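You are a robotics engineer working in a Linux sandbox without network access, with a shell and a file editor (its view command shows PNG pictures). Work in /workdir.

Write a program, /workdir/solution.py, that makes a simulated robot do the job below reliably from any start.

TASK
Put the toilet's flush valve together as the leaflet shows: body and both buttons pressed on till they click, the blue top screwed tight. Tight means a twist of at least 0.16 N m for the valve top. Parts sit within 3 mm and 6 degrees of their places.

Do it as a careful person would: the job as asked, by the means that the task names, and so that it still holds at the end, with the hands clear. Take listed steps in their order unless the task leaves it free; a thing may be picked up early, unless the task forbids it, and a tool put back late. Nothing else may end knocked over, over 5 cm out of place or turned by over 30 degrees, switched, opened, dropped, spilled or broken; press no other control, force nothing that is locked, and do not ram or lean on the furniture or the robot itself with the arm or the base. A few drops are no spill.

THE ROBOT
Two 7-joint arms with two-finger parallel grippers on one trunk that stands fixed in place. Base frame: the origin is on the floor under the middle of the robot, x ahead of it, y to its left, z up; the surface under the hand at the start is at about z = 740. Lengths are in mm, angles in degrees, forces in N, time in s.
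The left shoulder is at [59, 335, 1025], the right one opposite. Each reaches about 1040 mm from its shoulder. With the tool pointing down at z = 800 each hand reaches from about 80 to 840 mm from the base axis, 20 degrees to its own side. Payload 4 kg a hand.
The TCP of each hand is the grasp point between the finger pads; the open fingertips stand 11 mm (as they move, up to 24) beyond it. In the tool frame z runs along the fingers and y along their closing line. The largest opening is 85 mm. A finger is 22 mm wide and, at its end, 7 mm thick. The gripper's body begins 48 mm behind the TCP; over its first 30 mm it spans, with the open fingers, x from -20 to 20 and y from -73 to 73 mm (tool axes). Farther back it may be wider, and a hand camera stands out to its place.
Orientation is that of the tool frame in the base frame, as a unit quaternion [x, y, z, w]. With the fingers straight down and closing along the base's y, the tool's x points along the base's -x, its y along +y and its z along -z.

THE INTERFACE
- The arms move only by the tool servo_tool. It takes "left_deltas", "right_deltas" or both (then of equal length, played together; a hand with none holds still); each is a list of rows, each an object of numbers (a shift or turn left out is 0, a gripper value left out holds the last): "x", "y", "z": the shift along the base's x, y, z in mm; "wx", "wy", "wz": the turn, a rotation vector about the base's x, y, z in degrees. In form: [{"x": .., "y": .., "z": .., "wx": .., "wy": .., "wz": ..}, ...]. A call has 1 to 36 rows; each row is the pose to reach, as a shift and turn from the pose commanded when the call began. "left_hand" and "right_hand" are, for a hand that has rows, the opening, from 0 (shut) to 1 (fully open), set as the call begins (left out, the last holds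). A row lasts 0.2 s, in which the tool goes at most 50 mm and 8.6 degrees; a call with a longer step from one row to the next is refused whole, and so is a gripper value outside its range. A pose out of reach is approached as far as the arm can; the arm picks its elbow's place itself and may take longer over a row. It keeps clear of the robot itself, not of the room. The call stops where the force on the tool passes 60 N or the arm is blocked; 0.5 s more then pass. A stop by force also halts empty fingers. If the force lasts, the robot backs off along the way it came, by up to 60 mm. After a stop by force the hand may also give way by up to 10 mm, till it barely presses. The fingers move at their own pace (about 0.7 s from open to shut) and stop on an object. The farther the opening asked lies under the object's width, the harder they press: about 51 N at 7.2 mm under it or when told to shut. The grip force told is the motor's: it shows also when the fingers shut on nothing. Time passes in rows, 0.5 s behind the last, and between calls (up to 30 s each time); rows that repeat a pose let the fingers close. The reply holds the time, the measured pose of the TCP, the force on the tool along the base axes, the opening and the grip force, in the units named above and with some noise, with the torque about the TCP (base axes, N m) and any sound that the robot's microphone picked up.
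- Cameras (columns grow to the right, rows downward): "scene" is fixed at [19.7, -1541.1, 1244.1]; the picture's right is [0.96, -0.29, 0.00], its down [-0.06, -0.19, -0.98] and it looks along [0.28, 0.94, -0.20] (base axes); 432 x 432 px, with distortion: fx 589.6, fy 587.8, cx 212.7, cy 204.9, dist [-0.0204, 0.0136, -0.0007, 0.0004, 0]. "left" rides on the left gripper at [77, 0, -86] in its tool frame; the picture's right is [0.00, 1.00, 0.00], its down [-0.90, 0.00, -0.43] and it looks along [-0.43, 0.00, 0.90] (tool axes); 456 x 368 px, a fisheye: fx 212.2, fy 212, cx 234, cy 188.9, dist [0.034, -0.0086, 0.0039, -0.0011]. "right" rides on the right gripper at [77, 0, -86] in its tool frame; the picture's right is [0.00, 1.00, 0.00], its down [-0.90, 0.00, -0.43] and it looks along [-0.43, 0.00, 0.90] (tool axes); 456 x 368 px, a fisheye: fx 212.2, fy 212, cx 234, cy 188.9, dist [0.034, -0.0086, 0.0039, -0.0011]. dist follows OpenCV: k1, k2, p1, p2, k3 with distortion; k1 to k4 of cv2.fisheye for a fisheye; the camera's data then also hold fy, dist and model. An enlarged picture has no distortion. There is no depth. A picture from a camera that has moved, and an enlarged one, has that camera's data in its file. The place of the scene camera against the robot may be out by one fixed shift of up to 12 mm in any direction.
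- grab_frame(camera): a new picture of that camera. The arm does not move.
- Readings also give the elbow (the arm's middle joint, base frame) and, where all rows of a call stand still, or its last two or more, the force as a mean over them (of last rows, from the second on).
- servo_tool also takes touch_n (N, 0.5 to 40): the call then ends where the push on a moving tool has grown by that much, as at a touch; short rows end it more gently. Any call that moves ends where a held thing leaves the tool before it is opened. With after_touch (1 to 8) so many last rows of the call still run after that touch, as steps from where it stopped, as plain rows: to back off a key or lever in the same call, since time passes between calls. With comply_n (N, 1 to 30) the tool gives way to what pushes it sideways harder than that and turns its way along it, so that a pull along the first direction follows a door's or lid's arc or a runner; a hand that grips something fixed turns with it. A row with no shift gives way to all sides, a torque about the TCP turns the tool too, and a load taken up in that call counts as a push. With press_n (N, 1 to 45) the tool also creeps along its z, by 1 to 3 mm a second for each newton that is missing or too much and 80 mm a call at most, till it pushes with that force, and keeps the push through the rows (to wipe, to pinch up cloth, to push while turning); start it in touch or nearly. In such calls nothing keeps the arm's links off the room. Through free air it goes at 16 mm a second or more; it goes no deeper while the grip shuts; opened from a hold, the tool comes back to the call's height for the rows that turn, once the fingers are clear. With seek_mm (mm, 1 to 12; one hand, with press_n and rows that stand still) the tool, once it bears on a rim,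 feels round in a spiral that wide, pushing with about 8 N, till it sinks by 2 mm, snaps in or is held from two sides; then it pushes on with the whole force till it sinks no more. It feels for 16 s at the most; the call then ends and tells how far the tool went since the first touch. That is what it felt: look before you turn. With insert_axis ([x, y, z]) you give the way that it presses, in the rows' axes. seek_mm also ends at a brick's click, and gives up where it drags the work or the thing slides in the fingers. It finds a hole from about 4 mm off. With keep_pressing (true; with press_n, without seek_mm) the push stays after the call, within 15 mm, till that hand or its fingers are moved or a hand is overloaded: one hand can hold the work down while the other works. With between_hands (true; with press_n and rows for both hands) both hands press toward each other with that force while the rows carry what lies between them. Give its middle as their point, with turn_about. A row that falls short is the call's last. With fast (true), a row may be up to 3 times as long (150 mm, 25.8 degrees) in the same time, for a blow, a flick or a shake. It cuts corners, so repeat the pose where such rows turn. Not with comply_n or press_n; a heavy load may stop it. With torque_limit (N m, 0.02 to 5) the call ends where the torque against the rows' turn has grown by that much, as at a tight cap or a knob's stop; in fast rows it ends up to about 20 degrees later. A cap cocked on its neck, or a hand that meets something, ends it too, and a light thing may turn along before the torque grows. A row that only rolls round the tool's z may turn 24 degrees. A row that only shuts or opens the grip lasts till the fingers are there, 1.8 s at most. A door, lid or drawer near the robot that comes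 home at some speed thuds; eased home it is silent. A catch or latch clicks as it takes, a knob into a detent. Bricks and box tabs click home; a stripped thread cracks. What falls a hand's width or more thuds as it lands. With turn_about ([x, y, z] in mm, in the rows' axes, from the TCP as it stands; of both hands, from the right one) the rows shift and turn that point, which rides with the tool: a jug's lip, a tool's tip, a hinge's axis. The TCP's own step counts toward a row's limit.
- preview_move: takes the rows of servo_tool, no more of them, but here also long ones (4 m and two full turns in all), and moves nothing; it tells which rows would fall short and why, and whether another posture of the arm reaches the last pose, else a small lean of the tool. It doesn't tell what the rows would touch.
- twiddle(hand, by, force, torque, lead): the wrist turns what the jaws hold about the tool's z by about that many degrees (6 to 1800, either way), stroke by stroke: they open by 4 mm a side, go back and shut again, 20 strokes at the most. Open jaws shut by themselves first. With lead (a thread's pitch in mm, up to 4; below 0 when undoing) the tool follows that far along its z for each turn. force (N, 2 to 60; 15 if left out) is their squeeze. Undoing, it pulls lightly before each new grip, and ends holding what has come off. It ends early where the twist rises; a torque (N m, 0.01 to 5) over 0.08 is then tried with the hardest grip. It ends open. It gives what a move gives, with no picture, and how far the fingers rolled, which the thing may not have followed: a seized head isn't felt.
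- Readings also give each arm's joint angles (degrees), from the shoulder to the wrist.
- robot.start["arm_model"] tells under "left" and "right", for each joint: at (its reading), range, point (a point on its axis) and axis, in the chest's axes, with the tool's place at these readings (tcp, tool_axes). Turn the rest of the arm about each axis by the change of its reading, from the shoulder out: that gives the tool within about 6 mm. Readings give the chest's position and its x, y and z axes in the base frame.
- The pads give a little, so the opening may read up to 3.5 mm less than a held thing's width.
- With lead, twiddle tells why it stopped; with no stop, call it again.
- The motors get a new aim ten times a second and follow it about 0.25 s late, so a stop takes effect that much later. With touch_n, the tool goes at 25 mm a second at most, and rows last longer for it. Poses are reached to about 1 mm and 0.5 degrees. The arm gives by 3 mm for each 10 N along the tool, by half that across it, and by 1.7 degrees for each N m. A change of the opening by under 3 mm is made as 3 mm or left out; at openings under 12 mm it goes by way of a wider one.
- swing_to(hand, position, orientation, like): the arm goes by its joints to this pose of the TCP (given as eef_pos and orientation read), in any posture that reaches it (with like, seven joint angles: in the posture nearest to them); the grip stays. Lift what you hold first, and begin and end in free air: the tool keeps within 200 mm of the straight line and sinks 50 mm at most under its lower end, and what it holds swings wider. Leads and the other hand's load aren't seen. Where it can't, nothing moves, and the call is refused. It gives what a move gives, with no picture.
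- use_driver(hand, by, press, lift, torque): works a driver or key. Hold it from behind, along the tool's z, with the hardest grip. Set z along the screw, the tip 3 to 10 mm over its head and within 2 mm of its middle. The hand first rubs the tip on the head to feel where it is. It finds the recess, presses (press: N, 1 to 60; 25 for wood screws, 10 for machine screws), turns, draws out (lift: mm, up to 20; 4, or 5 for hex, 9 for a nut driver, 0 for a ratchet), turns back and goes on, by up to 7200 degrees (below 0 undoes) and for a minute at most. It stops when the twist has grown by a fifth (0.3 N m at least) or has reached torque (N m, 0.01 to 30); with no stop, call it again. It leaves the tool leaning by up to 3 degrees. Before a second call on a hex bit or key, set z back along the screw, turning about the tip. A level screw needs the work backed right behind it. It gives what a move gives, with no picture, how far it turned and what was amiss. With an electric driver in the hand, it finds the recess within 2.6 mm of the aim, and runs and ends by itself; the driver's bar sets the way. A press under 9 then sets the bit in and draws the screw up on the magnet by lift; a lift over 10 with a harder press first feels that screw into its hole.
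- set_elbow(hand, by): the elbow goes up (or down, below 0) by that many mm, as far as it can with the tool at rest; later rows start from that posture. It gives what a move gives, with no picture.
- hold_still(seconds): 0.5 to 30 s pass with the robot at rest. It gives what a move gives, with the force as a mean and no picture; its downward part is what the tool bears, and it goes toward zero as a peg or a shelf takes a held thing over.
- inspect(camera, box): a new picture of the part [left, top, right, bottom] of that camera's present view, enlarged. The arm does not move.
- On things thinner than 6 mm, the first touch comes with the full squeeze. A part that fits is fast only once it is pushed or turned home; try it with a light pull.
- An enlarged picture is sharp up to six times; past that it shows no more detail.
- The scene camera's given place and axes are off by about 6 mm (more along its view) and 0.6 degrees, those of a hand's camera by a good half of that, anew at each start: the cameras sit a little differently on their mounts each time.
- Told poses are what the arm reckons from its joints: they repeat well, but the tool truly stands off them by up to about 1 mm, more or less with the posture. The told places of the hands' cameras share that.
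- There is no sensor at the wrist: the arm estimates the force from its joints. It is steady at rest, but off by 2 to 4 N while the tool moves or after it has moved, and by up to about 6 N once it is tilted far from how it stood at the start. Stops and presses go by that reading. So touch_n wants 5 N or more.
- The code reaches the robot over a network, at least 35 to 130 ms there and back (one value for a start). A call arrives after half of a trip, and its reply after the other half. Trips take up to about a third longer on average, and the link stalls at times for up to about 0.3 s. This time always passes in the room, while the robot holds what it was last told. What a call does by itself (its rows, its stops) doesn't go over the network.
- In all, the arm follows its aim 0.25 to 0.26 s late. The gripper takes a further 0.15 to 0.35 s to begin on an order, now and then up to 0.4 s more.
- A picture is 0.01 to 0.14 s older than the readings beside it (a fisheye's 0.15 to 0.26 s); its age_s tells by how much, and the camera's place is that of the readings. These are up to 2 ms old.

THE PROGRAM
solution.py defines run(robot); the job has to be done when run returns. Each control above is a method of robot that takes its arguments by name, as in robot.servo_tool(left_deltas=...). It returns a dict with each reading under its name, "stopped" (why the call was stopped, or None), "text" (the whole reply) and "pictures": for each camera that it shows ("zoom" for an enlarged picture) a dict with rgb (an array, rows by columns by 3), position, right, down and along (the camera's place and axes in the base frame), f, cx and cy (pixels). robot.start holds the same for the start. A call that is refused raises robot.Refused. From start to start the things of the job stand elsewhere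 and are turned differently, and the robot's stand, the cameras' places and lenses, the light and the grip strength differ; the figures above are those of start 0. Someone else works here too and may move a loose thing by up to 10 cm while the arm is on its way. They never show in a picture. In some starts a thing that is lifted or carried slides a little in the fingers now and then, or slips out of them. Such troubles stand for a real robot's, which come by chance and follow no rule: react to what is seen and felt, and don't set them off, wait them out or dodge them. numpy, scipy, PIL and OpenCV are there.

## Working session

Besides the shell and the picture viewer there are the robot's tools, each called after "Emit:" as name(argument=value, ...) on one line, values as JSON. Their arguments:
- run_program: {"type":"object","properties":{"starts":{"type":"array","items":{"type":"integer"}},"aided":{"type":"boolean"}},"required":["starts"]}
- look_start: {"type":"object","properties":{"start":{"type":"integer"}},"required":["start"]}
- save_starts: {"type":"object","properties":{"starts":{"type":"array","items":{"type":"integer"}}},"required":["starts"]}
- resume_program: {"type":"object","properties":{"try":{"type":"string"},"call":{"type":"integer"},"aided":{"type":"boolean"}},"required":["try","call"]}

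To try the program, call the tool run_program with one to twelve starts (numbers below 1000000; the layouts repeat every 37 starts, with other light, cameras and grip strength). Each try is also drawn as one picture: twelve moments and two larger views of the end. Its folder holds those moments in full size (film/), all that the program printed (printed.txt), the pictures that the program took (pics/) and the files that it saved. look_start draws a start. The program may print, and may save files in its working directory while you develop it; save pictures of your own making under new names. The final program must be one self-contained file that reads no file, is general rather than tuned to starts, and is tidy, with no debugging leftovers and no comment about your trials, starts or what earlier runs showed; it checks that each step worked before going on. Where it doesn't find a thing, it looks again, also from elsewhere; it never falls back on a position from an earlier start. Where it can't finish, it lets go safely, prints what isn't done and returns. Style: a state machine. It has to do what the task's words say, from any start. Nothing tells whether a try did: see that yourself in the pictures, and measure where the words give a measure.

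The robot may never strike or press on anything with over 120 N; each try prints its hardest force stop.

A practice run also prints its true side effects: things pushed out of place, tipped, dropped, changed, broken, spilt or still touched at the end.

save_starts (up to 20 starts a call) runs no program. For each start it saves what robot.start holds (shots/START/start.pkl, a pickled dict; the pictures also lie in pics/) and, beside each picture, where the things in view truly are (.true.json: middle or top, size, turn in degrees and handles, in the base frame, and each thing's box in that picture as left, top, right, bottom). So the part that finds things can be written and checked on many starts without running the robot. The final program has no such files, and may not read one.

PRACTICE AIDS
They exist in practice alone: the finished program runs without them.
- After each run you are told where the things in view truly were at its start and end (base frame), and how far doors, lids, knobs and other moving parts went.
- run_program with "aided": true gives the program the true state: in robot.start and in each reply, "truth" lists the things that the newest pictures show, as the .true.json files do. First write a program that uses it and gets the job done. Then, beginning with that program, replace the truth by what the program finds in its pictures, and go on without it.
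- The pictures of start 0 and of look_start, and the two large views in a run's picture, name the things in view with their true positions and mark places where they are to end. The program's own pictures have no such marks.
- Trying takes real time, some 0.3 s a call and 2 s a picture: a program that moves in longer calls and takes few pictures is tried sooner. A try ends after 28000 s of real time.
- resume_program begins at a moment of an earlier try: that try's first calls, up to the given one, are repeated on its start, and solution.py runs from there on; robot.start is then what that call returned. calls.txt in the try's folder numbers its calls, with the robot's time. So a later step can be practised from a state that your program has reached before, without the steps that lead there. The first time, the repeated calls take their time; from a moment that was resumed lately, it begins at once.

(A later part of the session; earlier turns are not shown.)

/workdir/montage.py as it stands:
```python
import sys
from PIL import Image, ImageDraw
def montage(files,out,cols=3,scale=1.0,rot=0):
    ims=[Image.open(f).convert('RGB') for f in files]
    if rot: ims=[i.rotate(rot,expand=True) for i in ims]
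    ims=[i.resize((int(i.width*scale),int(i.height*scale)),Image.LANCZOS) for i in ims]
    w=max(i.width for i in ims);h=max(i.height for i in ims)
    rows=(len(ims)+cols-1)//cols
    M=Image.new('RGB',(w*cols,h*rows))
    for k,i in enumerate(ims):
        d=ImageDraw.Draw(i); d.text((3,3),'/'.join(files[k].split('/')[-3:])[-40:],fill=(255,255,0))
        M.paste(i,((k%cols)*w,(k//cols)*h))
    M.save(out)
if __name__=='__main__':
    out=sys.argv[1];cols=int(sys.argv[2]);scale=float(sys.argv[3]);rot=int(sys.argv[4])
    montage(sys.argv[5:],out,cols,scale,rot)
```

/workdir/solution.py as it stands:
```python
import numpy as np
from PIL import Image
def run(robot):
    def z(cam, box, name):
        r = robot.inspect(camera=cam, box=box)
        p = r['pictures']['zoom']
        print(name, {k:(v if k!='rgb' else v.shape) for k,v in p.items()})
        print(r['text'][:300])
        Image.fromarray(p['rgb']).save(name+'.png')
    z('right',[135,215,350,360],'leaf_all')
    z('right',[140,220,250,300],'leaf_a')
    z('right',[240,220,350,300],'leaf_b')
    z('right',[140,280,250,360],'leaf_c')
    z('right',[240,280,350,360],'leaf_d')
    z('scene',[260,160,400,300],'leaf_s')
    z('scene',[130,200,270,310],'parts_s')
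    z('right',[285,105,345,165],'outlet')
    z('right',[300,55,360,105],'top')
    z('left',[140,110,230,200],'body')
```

View /workdir/m.png

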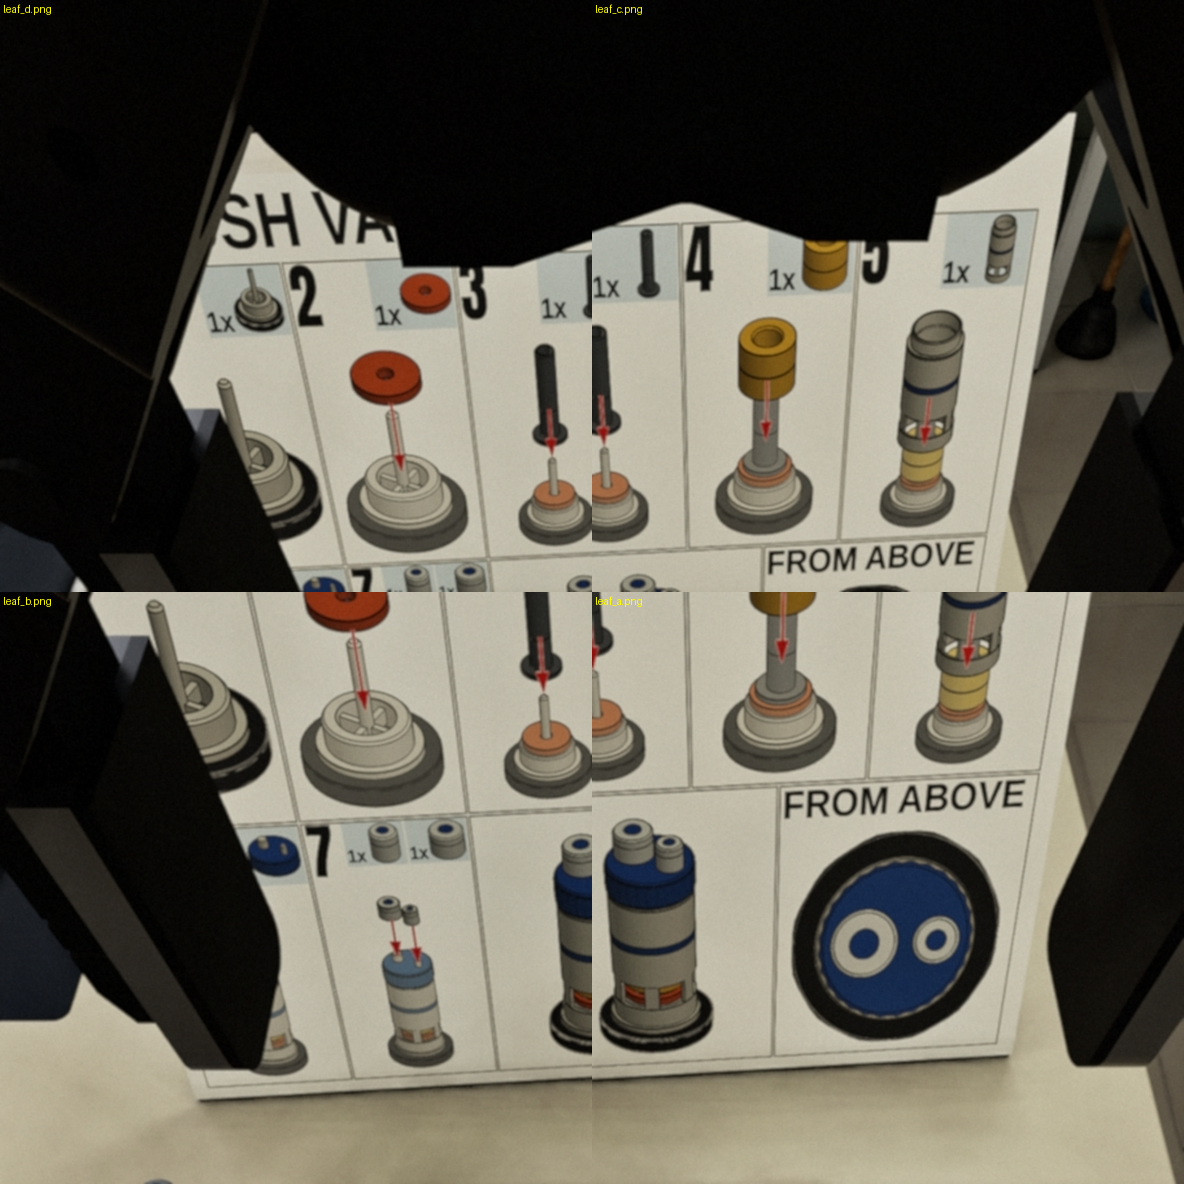

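View /workdir/m2.png

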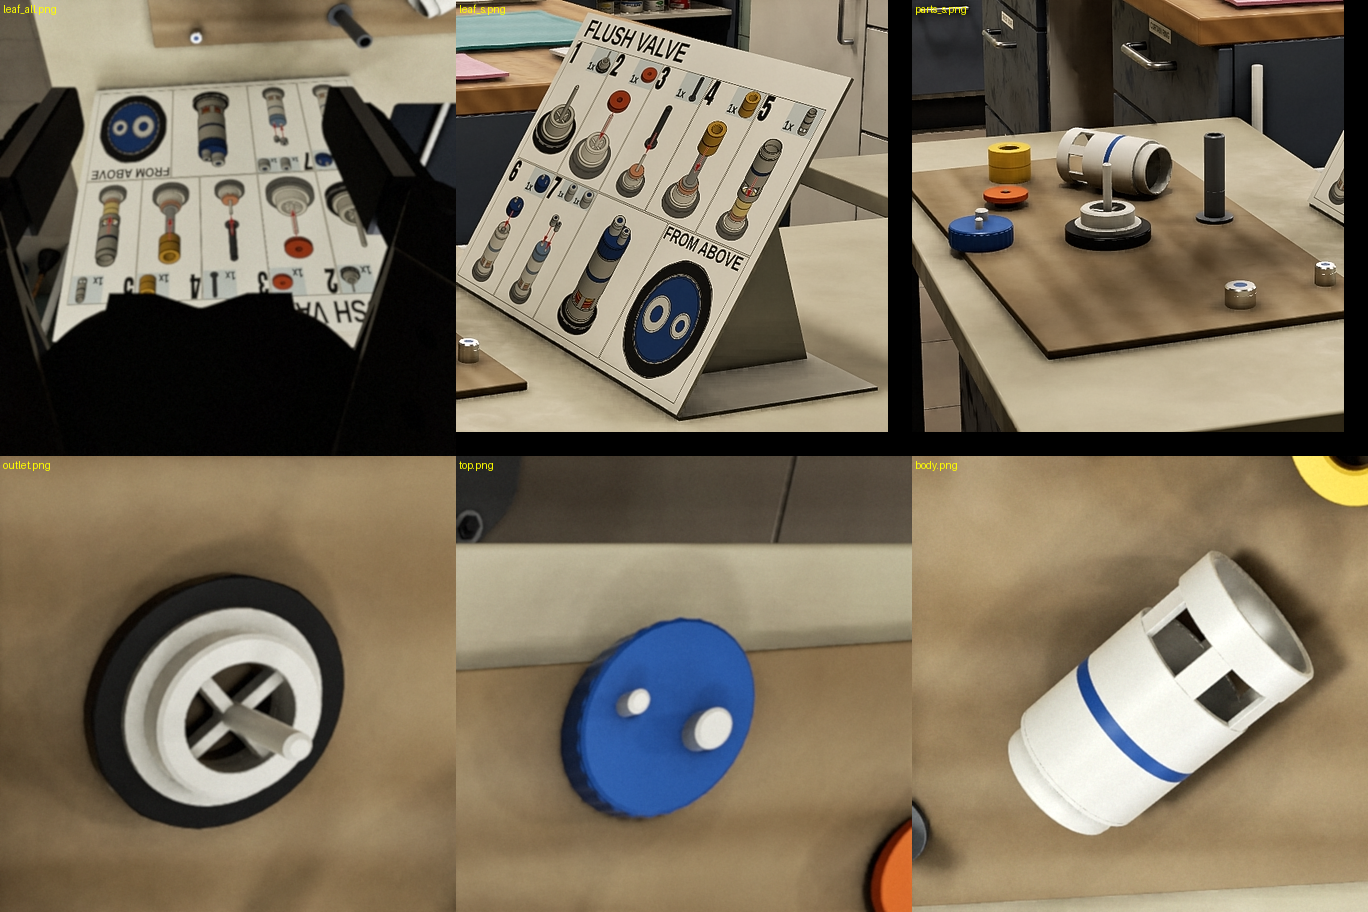

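```bash
cd /workdir && python3 montage.py m.png 4 0.95 0 $(for s in 0 1 2 3 4 5 6 7 8 9 10 11; do echo shots/$s/pics/000_right.png; done); python3 montage.py m2.png 4 0.95 0 $(for s in 12 13 14 15 16 17 18 19; do echo shots/$s/pics/000_right.png; done) shots/16/pics/000_left.png shots/18/pics/000_left.png shots/9/pics/000_left.png shots/4/pics/000_left.png;  python3 montage.py m3.png 5 0.8 0 $(for s in `seq 0 19`; do echo shots/$s/pics/000_scene.png; done); python3 -c "
import pickle
for s in range(20):
    d=pickle.load(open(f'shots/{s}/start.pkl','rb'))
    p=d['pictures']
    print(s,d['left_eef_pos'],d['left_orientation'],d['right_eef_pos'],d['right_orientation'],d['chest position'],p['scene']['position'],p['left']['f'],p['left']['rgb'].shape,p['left']['model'], p['scene']['rgb'].shape)
"
```

```text
0 [466.7, 278.4, 1049.1] [-0.001, 1.0, 0.0, 0.0] [438.6, -138.1, 1100.4] [-0.001, 1.0, 0.0, 0.0] [-0.1, 0.2, 1024.8] [   19.7 -1541.1  1244.1] 212.2 (368, 456, 3) fisheye (432, 432, 3)
1 [528.2, 127.2, 1007.4] [0.0, 1.0, 0.0, 0.0] [525.0, -343.1, 994.8] [0.003, 1.0, 0.001, 0.001] [-0.1, -0.1, 1024.9] [  29.8  -10.  1485.6] 212.2 (368, 456, 3) fisheye (432, 432, 3)
2 [454.8, 68.7, 1045.0] [0.0, 1.0, 0.0, 0.0] [459.2, -386.5, 1094.0] [0.0, 1.0, 0.0, 0.0] [-0.1, 0.0, 1024.9] [-303.9 2222.9 2284.2] 212.2 (368, 456, 3) fisheye (432, 432, 3)
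3 [429.5, 164.5, 1087.3] [0.0, 1.0, 0.0, 0.0] [470.4, -272.2, 1067.1] [0.0, 1.0, 0.0, 0.0] [-0.0, -0.1, 1024.8] [ -84.8 2147.2 2335.1] 212.2 (368, 456, 3) fisheye (432, 432, 3)
4 [542.3, 379.6, 1013.7] [0.0, 1.0, 0.0, 0.0] [525.6, -138.0, 1006.7] [0.0, 1.0, 0.0, 0.0] [-0.1, 0.0, 1024.8] [   32.6 -1337.7  1693.4] 212.2 (368, 456, 3) fisheye (432, 432, 3)
5 [583.1, 74.2, 1028.5] [0.001, 1.0, 0.0, 0.002] [503.6, -373.2, 1035.2] [-0.001, 1.0, 0.0, 0.001] [-0.1, 0.2, 1024.9] [  22.7  -16.2 1478.7] 212.2 (368, 456, 3) fisheye (432, 432, 3)
6 [482.1, 250.2, 1065.6] [-0.001, 1.0, 0.001, -0.001] [502.2, -208.0, 1020.1] [0.0, 1.0, 0.0, 0.0] [0.1, -0.2, 1024.7] [-432.6 2549.3 2120.5] 212.2 (368, 456, 3) fisheye (432, 432, 3)
7 [481.1, 252.9, 1036.7] [0.0, 1.0, 0.0, 0.001] [500.6, -212.0, 1044.1] [0.001, 1.0, 0.001, 0.0] [0.0, -0.1, 1024.8] [ -233.8 -1608.3  1508.3] 212.2 (368, 456, 3) fisheye (432, 432, 3)
8 [453.9, 72.0, 1047.3] [0.0, 1.0, 0.0, 0.0] [535.5, -406.4, 996.4] [-0.001, 1.0, 0.001, 0.001] [0.0, 0.1, 1024.7] [  26.4  -11.9 1481.8] 212.2 (368, 456, 3) fisheye (432, 432, 3)
9 [500.1, 212.3, 1053.8] [-0.001, 1.0, 0.0, 0.0] [477.4, -260.2, 1071.0] [0.0, 1.0, 0.001, 0.0] [0.0, -0.1, 1024.7] [-299.3 3128.1 1383.7] 212.2 (368, 456, 3) fisheye (432, 432, 3)
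10 [482.3, 250.9, 1051.4] [-0.001, 1.0, 0.0, 0.0] [444.9, -117.1, 1077.5] [0.0, 1.0, 0.0, 0.0] [0.0, -0.0, 1024.9] [-307.9 2427.4 2249. ] 212.2 (368, 456, 3) fisheye (432, 432, 3)
11 [442.7, 123.2, 1048.1] [-0.001, 1.0, 0.0, 0.0] [529.2, -336.6, 1003.9] [0.0, 1.0, 0.0, 0.001] [-0.1, -0.1, 1024.9] [  -95.6 -1554.2  1662. ] 212.2 (368, 456, 3) fisheye (432, 432, 3)
12 [511.4, 183.9, 1043.5] [-0.002, 1.0, 0.0, 0.0] [520.3, -331.4, 1008.5] [-0.001, 1.0, 0.0, 0.001] [0.0, -0.1, 1024.7] [  20.5   -4.7 1475. ] 212.2 (368, 456, 3) fisheye (432, 432, 3)
13 [456.1, 60.6, 1021.6] [-0.001, 1.0, 0.0, 0.0] [451.3, -303.1, 1094.0] [0.0, 1.0, 0.0, 0.001] [0.2, 0.0, 1024.6] [   95.5 -1582.4  1274.4] 212.2 (368, 456, 3) fisheye (432, 432, 3)
14 [454.1, 72.0, 1084.6] [0.0, 1.0, 0.0, 0.0] [457.8, -293.4, 1070.1] [0.0, 1.0, 0.0, 0.001] [-0.1, -0.0, 1024.9] [  33.5    2.6 1489.8] 212.2 (368, 456, 3) fisheye (432, 432, 3)
15 [520.4, 156.3, 1033.2] [-0.001, 1.0, 0.0, 0.0] [490.8, -233.5, 1028.2] [0.0, 1.0, 0.0, 0.001] [-0.0, -0.0, 1024.8] [ 9.3000e+00 -5.0000e-01  1.4654e+03] 212.2 (368, 456, 3) fisheye (432, 432, 3)
16 [511.0, 185.4, 1017.8] [0.0, 1.0, 0.0, 0.0] [513.5, -177.3, 996.4] [0.0, 1.0, 0.001, 0.0] [0.0, -0.0, 1024.9] [  900.  -1824.8  2107. ] 212.2 (368, 456, 3) fisheye (432, 432, 3)
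17 [374.3, 39.8, 1032.1] [-0.001, 1.0, 0.0, 0.0] [539.9, -318.3, 1001.8] [0.0, 1.0, -0.001, 0.0] [-0.1, 0.1, 1024.7] [  18.5  -11.8 1473.8] 212.2 (368, 456, 3) fisheye (432, 432, 3)
18 [519.0, 161.3, 1040.6] [0.0, 1.0, 0.0, 0.0] [485.8, -244.7, 1056.4] [0.001, 1.0, 0.001, 0.001] [-0.1, -0.1, 1025.0] [1657.3 2471.4 2202. ] 212.2 (368, 456, 3) fisheye (432, 432, 3)
19 [524.1, 343.4, 1021.5] [-0.001, 1.0, -0.001, 0.001] [431.7, -156.1, 1097.6] [-0.002, 1.0, 0.001, 0.0] [0.3, 0.0, 1024.8] [ -185.2 -1492.1  1647.8] 212.2 (368, 456, 3) fisheye (432, 432, 3)
```

View /workdir/m.png

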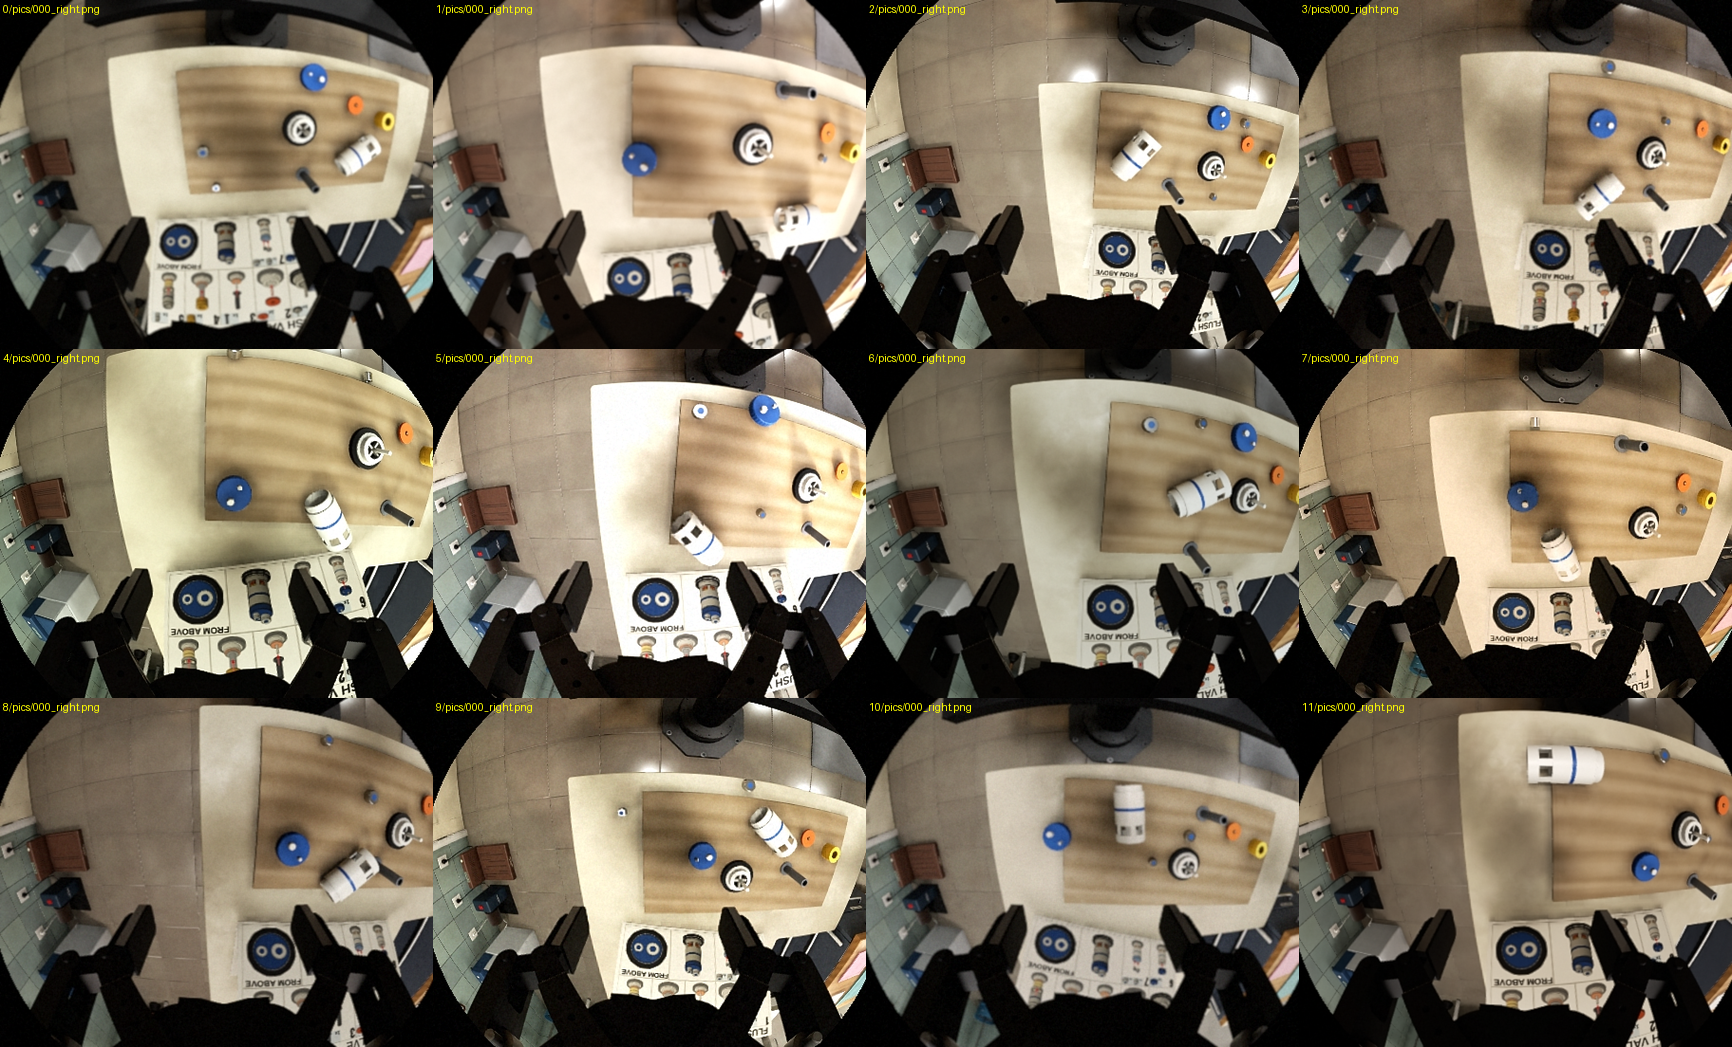

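View /workdir/m2.png

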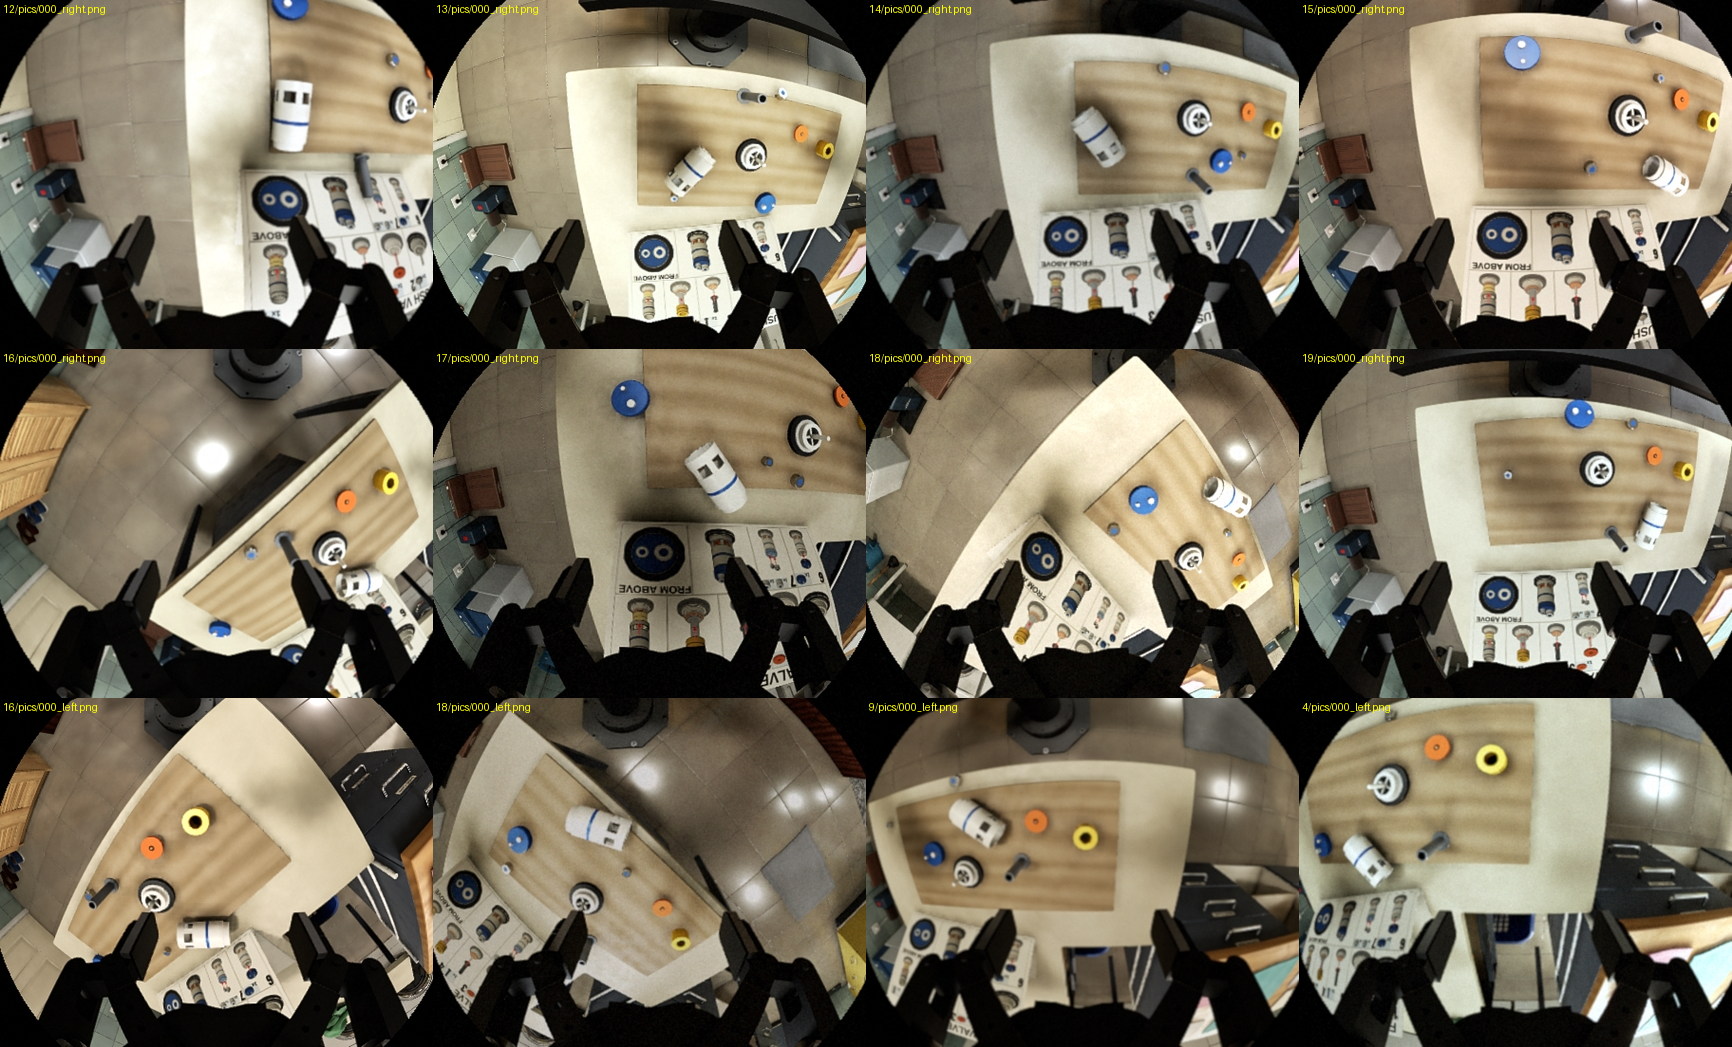

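View /workdir/m3.png

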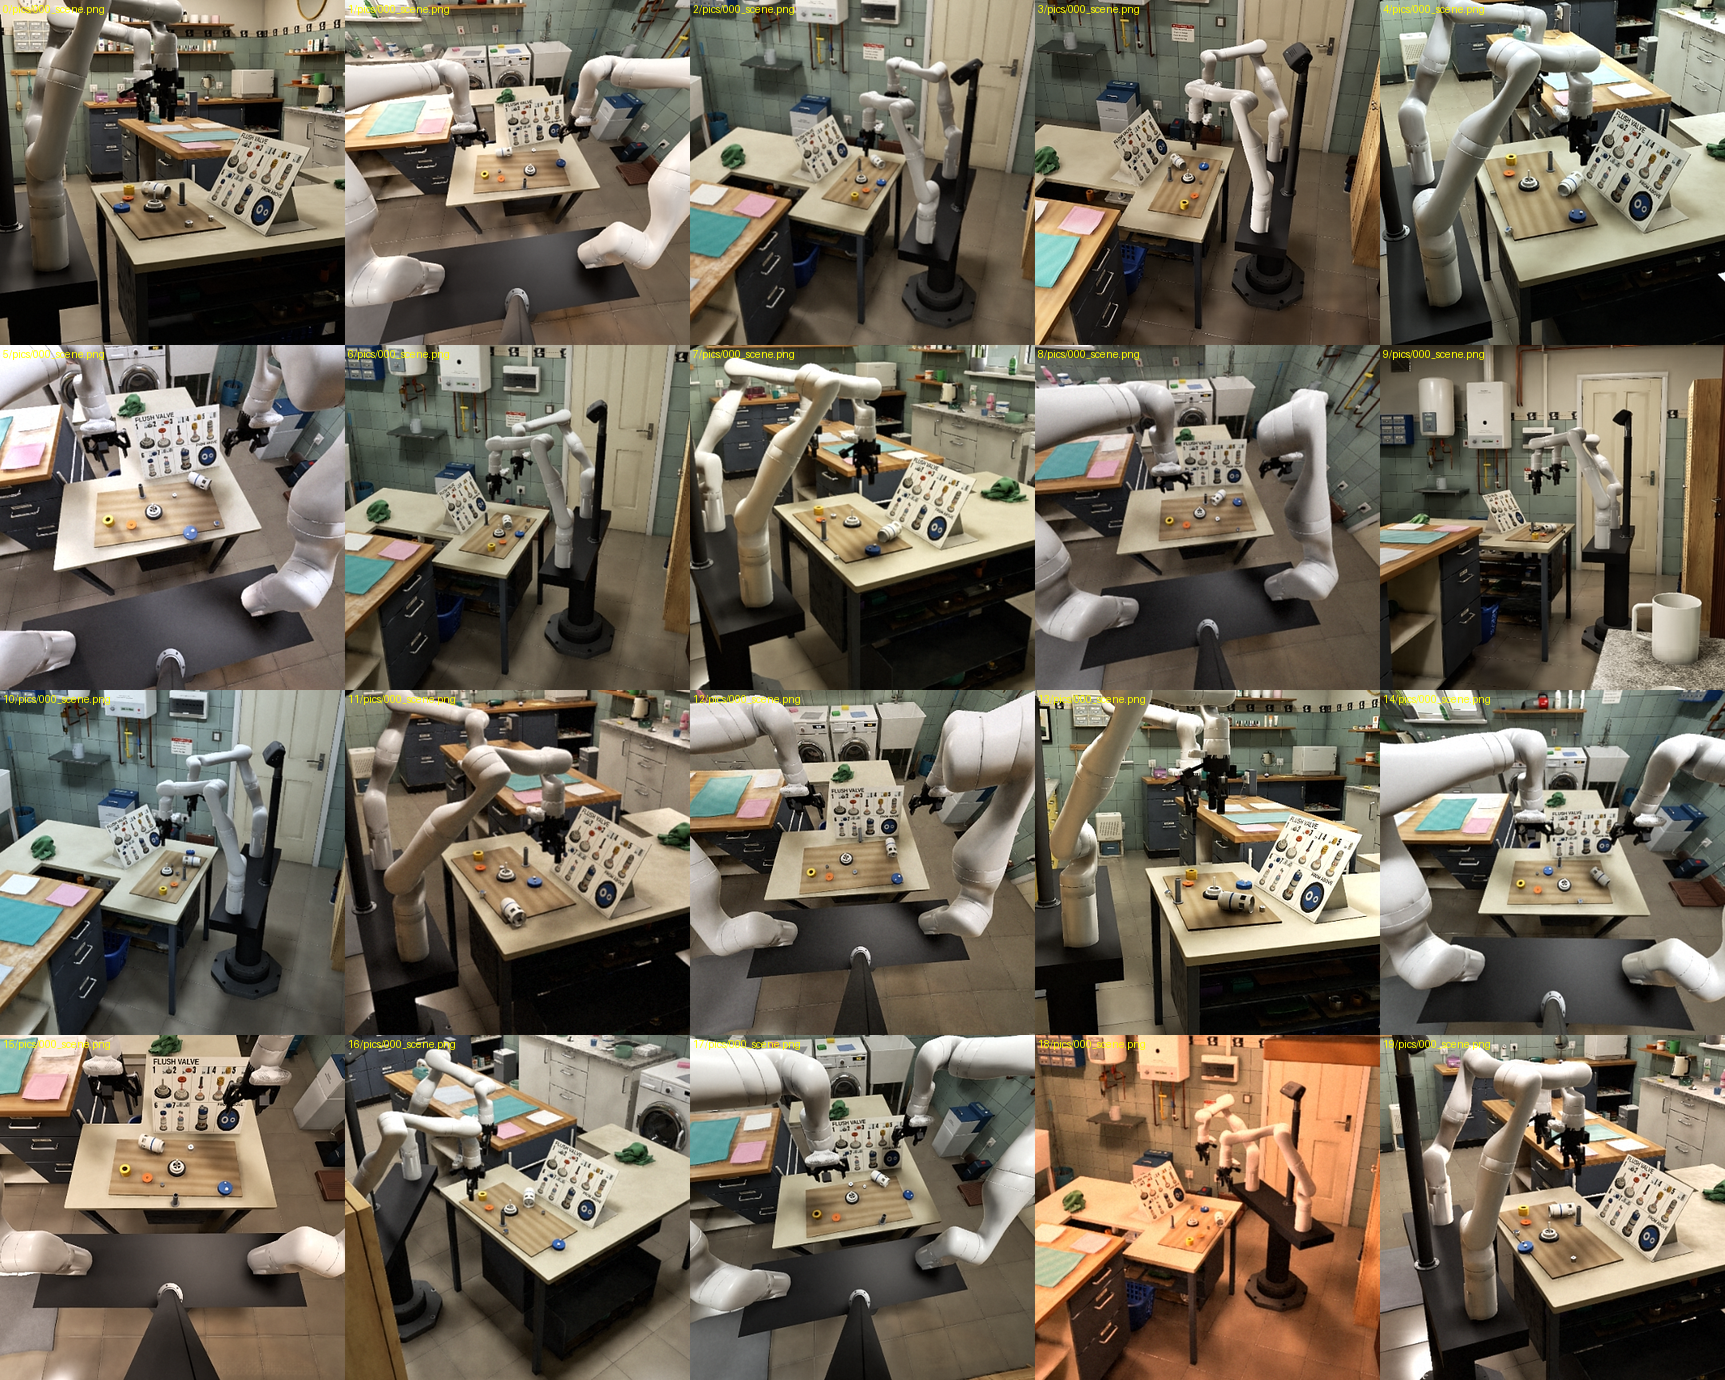

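```bash
cd /workdir && cat > xlib.py <<'EOF'
import numpy as np, time
from PIL import Image
from scipy.spatial.transform import Rotation as Rot
def unit(v): v=np.asarray(v,float); return v/np.linalg.norm(v)
def Rz(a): return Rot.from_euler('z',a,degrees=True).as_matrix()
def Ry(a): return Rot.from_euler('y',a,degrees=True).as_matrix()
def Rx(a): return Rot.from_euler('x',a,degrees=True).as_matrix()
DOWN=np.diag([-1.,1,-1])
CAMP=np.array([77.,0,-86])
def tool(yaw=0,pitch=0,roll=0):
    return Rz(yaw)@Ry(-pitch)@DOWN@Rz(roll)
def project(p,X):
    X=np.atleast_2d(np.asarray(X,float))-p['position']
    c=np.stack([X@p['right'],X@p['down'],X@p['along']],-1)
    if p.get('model')=='fisheye':
        r=np.hypot(c[:,0],c[:,1]); th=np.arctan2(r,c[:,2]); k=p['dist']
        d=th*(1+k[0]*th**2+k[1]*th**4+k[2]*th**6+k[3]*th**8)/np.maximum(r,1e-9)
        return np.stack([p['f']*c[:,0]*d+p['cx'],p['fy']*c[:,1]*d+p['cy']],-1)
    return np.stack([p['f']*c[:,0]/c[:,2]+p['cx'],p['f']*c[:,1]/c[:,2]+p['cy']],-1)
class X:
    def __init__(s,robot):
        s.r=robot; s.last=dict(robot.start); s.truth={}; s.note(robot.start); s.lens={k:v for k,v in robot.start['pictures'].items()}
    def note(s,r):
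        s.last.update(r)
        for t in r.get('truth',[]) or []: s.truth[t['name']]=t
        return r
    def pose(s,h): return np.array(s.last[h+'_eef_pos']),Rot.from_quat(s.last[h+'_orientation']).as_matrix()
    def move(s,h,pos=None,R=None,op=None,step=45,astep=8,hold=1,**kw):
        for _ in range(3):
            p0,R0=s.pose(h)
            p=p0 if pos is None else np.asarray(pos,float); Rr=R0 if R is None else R
            w=Rot.from_matrix(Rr@R0.T).as_rotvec(degrees=True); d=p-p0
            n=int(max(1,np.ceil(np.linalg.norm(d)/step),np.ceil(np.linalg.norm(w)/astep)))
            m=min(n,36-hold)
            fr=[(i+1)/n for i in range(m)]; fr+= [fr[-1]]*hold
            rows=[dict(x=d[0]*f,y=d[1]*f,z=d[2]*f,wx=w[0]*f,wy=w[1]*f,wz=w[2]*f) for f in fr]
            a={h+'_deltas':rows}; a.update(kw)
            if op is not None: a[h+'_hand']=float(np.clip(op/85,0,1))
            r=s.note(s.r.servo_tool(**a))
            if m==n or r['stopped']: break
        p1,R1=s.pose(h)
        print(h,'move err',np.round(p1-p,1),round(np.degrees(Rot.from_matrix(R1@Rr.T).magnitude()),1),'F',r[h+'_wrist_force'],'open',r[h+'_opening'],r[h+'_grasp_force'],'stop',r['stopped'],'pics',list(r.get('pictures',{})), 't',r['time_s'])
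        return r
    def grip(s,h,op):
        return s.move(h,op=op,hold=5)
    def frame(s,h,name=None):
        r=s.note(s.r.grab_frame(camera=h)); p=r['pictures'][h]; s.lens[h]=p
        if name: s.save(p,name)
        return p
    def save(s,p,name):
        import pickle
        Image.fromarray(p['rgb']).save(name+'.png'); pickle.dump(p,open(name+'.pkl','wb'))
    def cam(s,h):
        p=dict(s.lens[h])
        if h!='scene':
            t,R=s.pose(h); p['position']=t+R@CAMP; p['right']=R@[0,1,0]; p['down']=R@unit([-.9028,0,-.4301]); p['along']=R@unit([-.4301,0,.9028])
        return p
    def zoom(s,h,c,rad,name=None):
        p=s.cam(h); u=project(p,c)[0]; d=np.linalg.norm(np.asarray(c)-p['position']); r=p['f']*rad/d
        H,W=p['rgb'].shape[:2]
        box=[max(0,u[0]-r),max(0,u[1]-r),min(W,u[0]+r),min(H,u[1]+r)]
        z=s.note(s.r.inspect(camera=h,box=[int(round(b)) for b in box]))['pictures']['zoom']
        if name: s.save(z,name)
        return z
    def view(s,h,c,dist,yaw,pitch):
        "camera axis through c; pitch = tool's lean forward"
        R=tool(yaw,pitch); al=R@unit([-.4301,0,.9028])
        return s.move(h,np.asarray(c)-al*dist-R@CAMP,R)
EOF
cat > mk.sh <<'EOF'
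#!/bin/bash
cat xlib.py $1 > solution.py
EOF
chmod +x mk.sh
cat > e1.py <<'EOF'
def run(robot):
    x=X(robot)
    print(robot.start['truth'][0])
    T={k:np.array(v['centre']) for k,v in x.truth.items()}
    x.move('left',[420,420,1100])
    r=x.move('right',[400,-100,1050],tool(0,40))
    print(r['text']); print(r.keys())
    x.frame('right','leaf0')
    x.view('right',T['flush valve leaflet'],380,0,40)
    x.frame('right','leaf1')
    x.zoom('right',T['flush valve leaflet'],230,'leaf2')
    x.zoom('right',T['flush valve leaflet']+[-40,120,-60],90,'leaf3')
    x.zoom('right',T['flush valve leaflet']+[30,-150,50],70,'leaf4')
    x.move('right',[400,-100,1000],tool(0,0))
    for n,k,rad in [('valve outlet','out',55),('valve top','top',42),('large flush button','lb',25),('small flush button','sb',25),('lift tube','tube',55)]:
        c=T[n]
        x.view('right',c,230,0,-20); x.zoom('right',c,rad,k+'_a')
        x.view('right',c,230,0,25); x.zoom('right',c,rad,k+'_b')
        x.move('right',x.pose('right')[0]+[0,0,50],tool(0,0))
    x.move('right',[400,-350,1100],tool(0,0))
    for n,k,rad in [('outlet washer','wash',35),('ring float','float',40),('valve body','body',75)]:
        c=T[n]
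        x.view('left',c,230,0,-20); x.zoom('left',c,rad,k+'_a')
        x.view('left',c,230,0,25); x.zoom('left',c,rad,k+'_b')
        x.move('left',x.pose('left')[0]+[0,0,50],tool(0,0))
    c=T['valve body']
    x.view('left',c,230,-53,25); x.zoom('left',c,60,'body_c')
    x.view('left',c,230,37,-25); x.zoom('left',c,70,'body_d')
EOF
./mk.sh e1.py
```

```text
(no output)
```

Emit:
run_program(starts=[0], aided=true)

```text
start 0: the program ran to its end; ended at 73 s after 54 calls; force stops 0; side effects: none; picture: runs/003_start0/film.png
truly, at the start (base frame, mm): valve outlet middle [441.0, 35.0, 784.0], turned -133.0 degrees; outlet washer middle [373.0, 171.0, 759.0], turned -87.0 degrees; lift tube middle [554.0, 60.0, 790.0], turned -158.0 degrees; ring float middle [398.0, 268.0, 765.0], turned -87.0 degrees; valve body middle [491.0, 191.0, 777.0], turned -53.0 degrees; valve top middle [326.0, 56.0, 762.0], turned -106.0 degrees; large flush button middle [497.0, -178.0, 756.0], turned -57.0 degrees; small flush button middle [584.0, -150.0, 756.0], turned 166.0 degrees; flush valve board middle [450.0, 55.0, 752.0], turned -87.0 degrees; flush valve leaflet middle [774.0, -104.0, 873.0], turned -86.0 degrees
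truly, at the end (base frame, mm): valve outlet middle [441.0, 35.0, 784.0], turned -133.0 degrees; outlet washer middle [373.0, 171.0, 759.0], turned -87.0 degrees; lift tube middle [554.0, 60.0, 790.0], turned -158.0 degrees; ring float middle [398.0, 268.0, 765.0], turned -87.0 degrees; valve body middle [491.0, 191.0, 777.0], turned -53.0 degrees; valve top middle [326.0, 56.0, 762.0], turned -106.0 degrees; large flush button middle [497.0, -178.0, 756.0], turned -57.0 degrees; small flush button middle [584.0, -150.0, 756.0], turned 166.0 degrees; flush valve board middle [450.0, 55.0, 752.0], turned -87.0 degrees; flush valve leaflet middle [774.0, -104.0, 873.0], turned -86.0 degrees
truly, parts that move: brown carton back top flap turns from 90 (shut) to 0 (open) degrees: 0 at the start, 0 to 0 on the way, 0 at the end; brown carton right top flap turns from 90 (shut) to 0 (open) degrees: -0 at the start, -0 to -0 on the way, -0 at the end
[0.6, 1.1, -0.5] open 85.2 0.1 stop None pics [] t 10.9
right move err [0.2 0.  1. ] 0.2 F [-0.5, -0.9, -0.1] open 85.2 0.0 stop None pics [] t 13.3
right move err [-0.2 -0.3  0.1] 0.4 F [-0.3, 0.8, 0.9] open 85.2 0.1 stop None pics [] t 15.2
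right move err [0.5 0.3 0.1] 0.2 F [-0.6, 0.8, 0.7] open 85.2 0.1 stop None pics [] t 16.7
right move err [-0.4  0.   0.4] 0.2 F [1.3, 0.6, 1.2] open 85.2 0.0 stop None pics [] t 19.0
right move err [ 0.   0.  -0.5] 0.1 F [-0.2, 1.3, -0.5] open 85.2 0.1 stop None pics [] t 20.9
right move err [ 0.3 -0.7 -0.4] 0.4 F [0.9, -0.5, 1.0] open 85.2 0.1 stop None pics [] t 23.6
right move err [-0.1  0.8  0.5] 0.4 F [-0.3, 0.1, -0.3] open 85.2 0.0 stop None pics [] t 26.4
right move err [ 0.4  0.1 -0.1] 0.3 F [-0.7, -0.6, 0.3] open 85.2 0.2 stop None pics [] t 28.9
right move err [-0.7  0.  -0.3] 0.2 F [-0.7, 0.4, 0.1] open 85.2 0.1 stop None pics [] t 30.9
right move err [ 0.2 -0.3  0.5] 0.1 F [-0.1, -0.1, 0.0] open 85.2 0.1 stop None pics [] t 33.8
right move err [-0.2 -0.3 -0.8] 0.4 F [-0.1, 0.9, -0.4] open 85.2 0.0 stop None pics [] t 35.9
right move err [ -4.6 -15.4  -1.1] 1.8 F [-0.9, 1.4, 0.8] open 85.2 0.0 stop None pics [] t 38.4
right move err [-0.  -0.5  1. ] 0.6 F [-1.0, -1.0, 0.6] open 85.2 0.2 stop None pics [] t 41.3
right move err [-0.6  0.7 -0.9] 0.4 F [0.2, -0.6, 1.9] open 85.2 0.0 stop None pics [] t 43.3
right move err [ 0.3 -0.6  0.9] 0.3 F [-0.4, 0.4, -0.1] open 85.2 0.1 stop None pics [] t 46.7
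left move err [ 0.2 -0.4 -0.5] 0.3 F [-0.8, -1.8, -0.4] open 85.2 0.1 stop None pics [] t 49.1
left move err [4.7 0.3 1.3] 2.8 F [0.2, -0.4, 0.1] open 85.2 0.2 stop None pics [] t 51.9
left move err [0.1 0.1 0.7] 0.2 F [1.0, -1.2, -1.0] open 85.2 0.1 stop None pics [] t 54.1
left move err [-0.1  0.6 -0.6] 0.2 F [-0.4, -2.8, -0.3] open 85.2 0.1 stop None pics [] t 55.8
left move err [13.2 -1.3  3.1] 6.7 F [1.3, -2.7, 0.0] open 85.2 0.0 stop None pics [] t 58.0
left move err [ 0.2  0.8 -0.3] 0.6 F [-0.7, -1.3, -0.5] open 85.2 0.0 stop None pics [] t 60.1
left move err [-0.6  0.1  0.1] 0.2 F [0.5, -1.7, -1.0] open 85.2 0.0 stop None pics [] t 62.1
left move err [ 0.3 -0.2  0.7] 0.3 F [2.0, -2.3, 0.0] open 85.2 0.0 stop None pics [] t 64.7
left move err [ 0.6 -0.2 -0.7] 0.4 F [-0.8, -1.4, -0.4] open 85.2 0.0 stop None pics [] t 67.0
left move err [-0.1  0.2  0.8] 0.5 F [-0.8, -5.1, 0.3] open 85.2 0.0 stop None pics [] t 69.4
left move err [-0.1 -0.3 -0.9] 0.3 F [0.0, -2.0, -0.3] open 85.2 0.1 stop None pics [] t 73.2
```

```bash
cd /workdir/runs/003_start0; head -40 printed.txt; python3 ../../montage.py /workdir/m.png 3 1.2 180 leaf2.png leaf3.png leaf4.png; python3 ../../montage.py /workdir/m2.png 4 1 180 out_a.png out_b.png top_a.png top_b.png lb_a.png lb_b.png sb_a.png sb_b.png tube_a.png tube_b.png wash_a.png wash_b.png;  python3 ../../montage.py /workdir/m3.png 3 1 180 float_a.png float_b.png body_a.png body_b.png body_c.png body_d.png
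```

```text
{'name': 'valve outlet', 'centre': [441.0, 35.0, 784.0], 'size': [80.0, 80.0, 72.0], 'yaw': -133.0, 'tilt': 0, 'foot_top_z': [748.0, 820.0]}
left move err [-0.4 -0.1  0.4] 0.2 F [0.7, -3.8, -0.3] open 85.2 0.0 stop None pics [] t 2.0
right move err [-0.2 -0.3  0.1] 0.3 F [0.0, -1.3, 0.8] open 85.2 0.1 stop None pics [] t 4.3
time_s: 4.3
left_eef_pos: [419.8, 419.8, 1100.3]
left_orientation: [-0.001, 1.0, 0.0, 0.0]
left_wrist_force: [1.0, -3.2, 0.3]
left_ft_torque: [0.38, 0.2, 0.02]
left_opening: 85.2
left_grasp_force: 0.0
left_joint angles: [-64.5, 18.8, -69.1, 86.4, 17.6, 86.9, 175.4]
left_elbow: [107.0, 451.0, 1424.9]
right_eef_pos: [399.8, -100.3, 1050.1]
right_orientation: [0.002, 0.94, 0.001, 0.341]
right_wrist_force: [0.0, -1.3, 0.8]
right_ft_torque: [0.23, 0.0, 0.05]
right_opening: 85.2
right_grasp_force: 0.1
right_joint angles: [18.7, 0.9, -39.4, 119.4, 48.5, 47.4, 91.8]
right_elbow: [65.2, -335.9, 1446.1]
right joints allow a turn about the tool's z of: [260.0, -80.0]
chest position: [-0.1, 0.2, 1024.8]
chest axes: [[1.0, 0.0, 0.0], [0.0, 1.0, 0.0], [0.0, 0.0, 1.0]]
dict_keys(['stopped', 'text', 'time_s', 'left_eef_pos', 'left_orientation', 'left_wrist_force', 'left_ft_torque', 'left_opening', 'left_grasp_force', 'left_joint angles', 'left_elbow', 'right_eef_pos', 'right_orientation', 'right_wrist_force', 'right_ft_torque', 'right_opening', 'right_grasp_force', 'right_joint angles', 'right_elbow', "right joints allow a turn about the tool's z of", 'chest position', 'chest axes', 'truth', 'pictures'])
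right move err [ 0.6 -0.3  0. ] 0.3 F [-0.6, -1.1, 0.1] open 85.2 0.2 stop None pics [] t 6.1
right move err [-0.7  0.   0.2] 0.2 F [-1.5, 0.2, 0.6] open 85.2 0.2 stop None pics [] t 9.3
right move err [-0.1  0.6 -1.2] 0.2 F [0.6, 1.1, -0.5] open 85.2 0.1 stop None pics [] t 10.9
right move err [0.2 0.  1. ] 0.2 F [-0.5, -0.9, -0.1] open 85.2 0.0 stop None pics [] t 13.3
right move err [-0.2 -0.3  0.1] 0.4 F [-0.3, 0.8, 0.9] open 85.2 0.1 stop None pics [] t 15.2
right move err [0.5 0.3 0.1] 0.2 F [-0.6, 0.8, 0.7] open 85.2 0.1 stop None pics [] t 16.7
right move err [-0.4  0.   0.4] 0.2 F [1.3, 0.6, 1.2] open 85.2 0.0 stop None pics [] t 19.0
right move err [ 0.   0.  -0.5] 0.1 F [-0.2, 1.3, -0.5] open 85.2 0.1 stop None pics [] t 20.9
right move err [ 0.3 -0.7 -0.4] 0.4 F [0.9, -0.5, 1.0] open 85.2 0.1 stop None pics [] t 23.6
right move err [-0.1  0.8  0.5] 0.4 F [-0.3, 0.1, -0.3] open 85.2 0.0 stop None pics [] t 26.4
right move err [ 0.4  0.1 -0.1] 0.3 F [-0.7, -0.6, 0.3] open 85.2 0.2 stop None pics [] t 28.9
right move err [-0.7  0.  -0.3] 0.2 F [-0.7, 0.4, 0.1] open 85.2 0.1 stop None pics [] t 30.9
right move err [ 0.2 -0.3  0.5] 0.1 F [-0.1, -0.1, 0.0] open 85.2 0.1 stop None pics [] t 33.8
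right move err [-0.2 -0.3 -0.8] 0.4 F [-0.1, 0.9, -0.4] open 85.2 0.0 stop None pics [] t 35.9
right move err [ -4.6 -15.4  -1.1] 1.8 F [-0.9, 1.4, 0.8] open 85.2 0.0 stop None pics [] t 38.4
right move err [-0.  -0.5  1. ] 0.6 F [-1.0, -1.0, 0.6] open 85.2 0.2 stop None pics [] t 41.3
```

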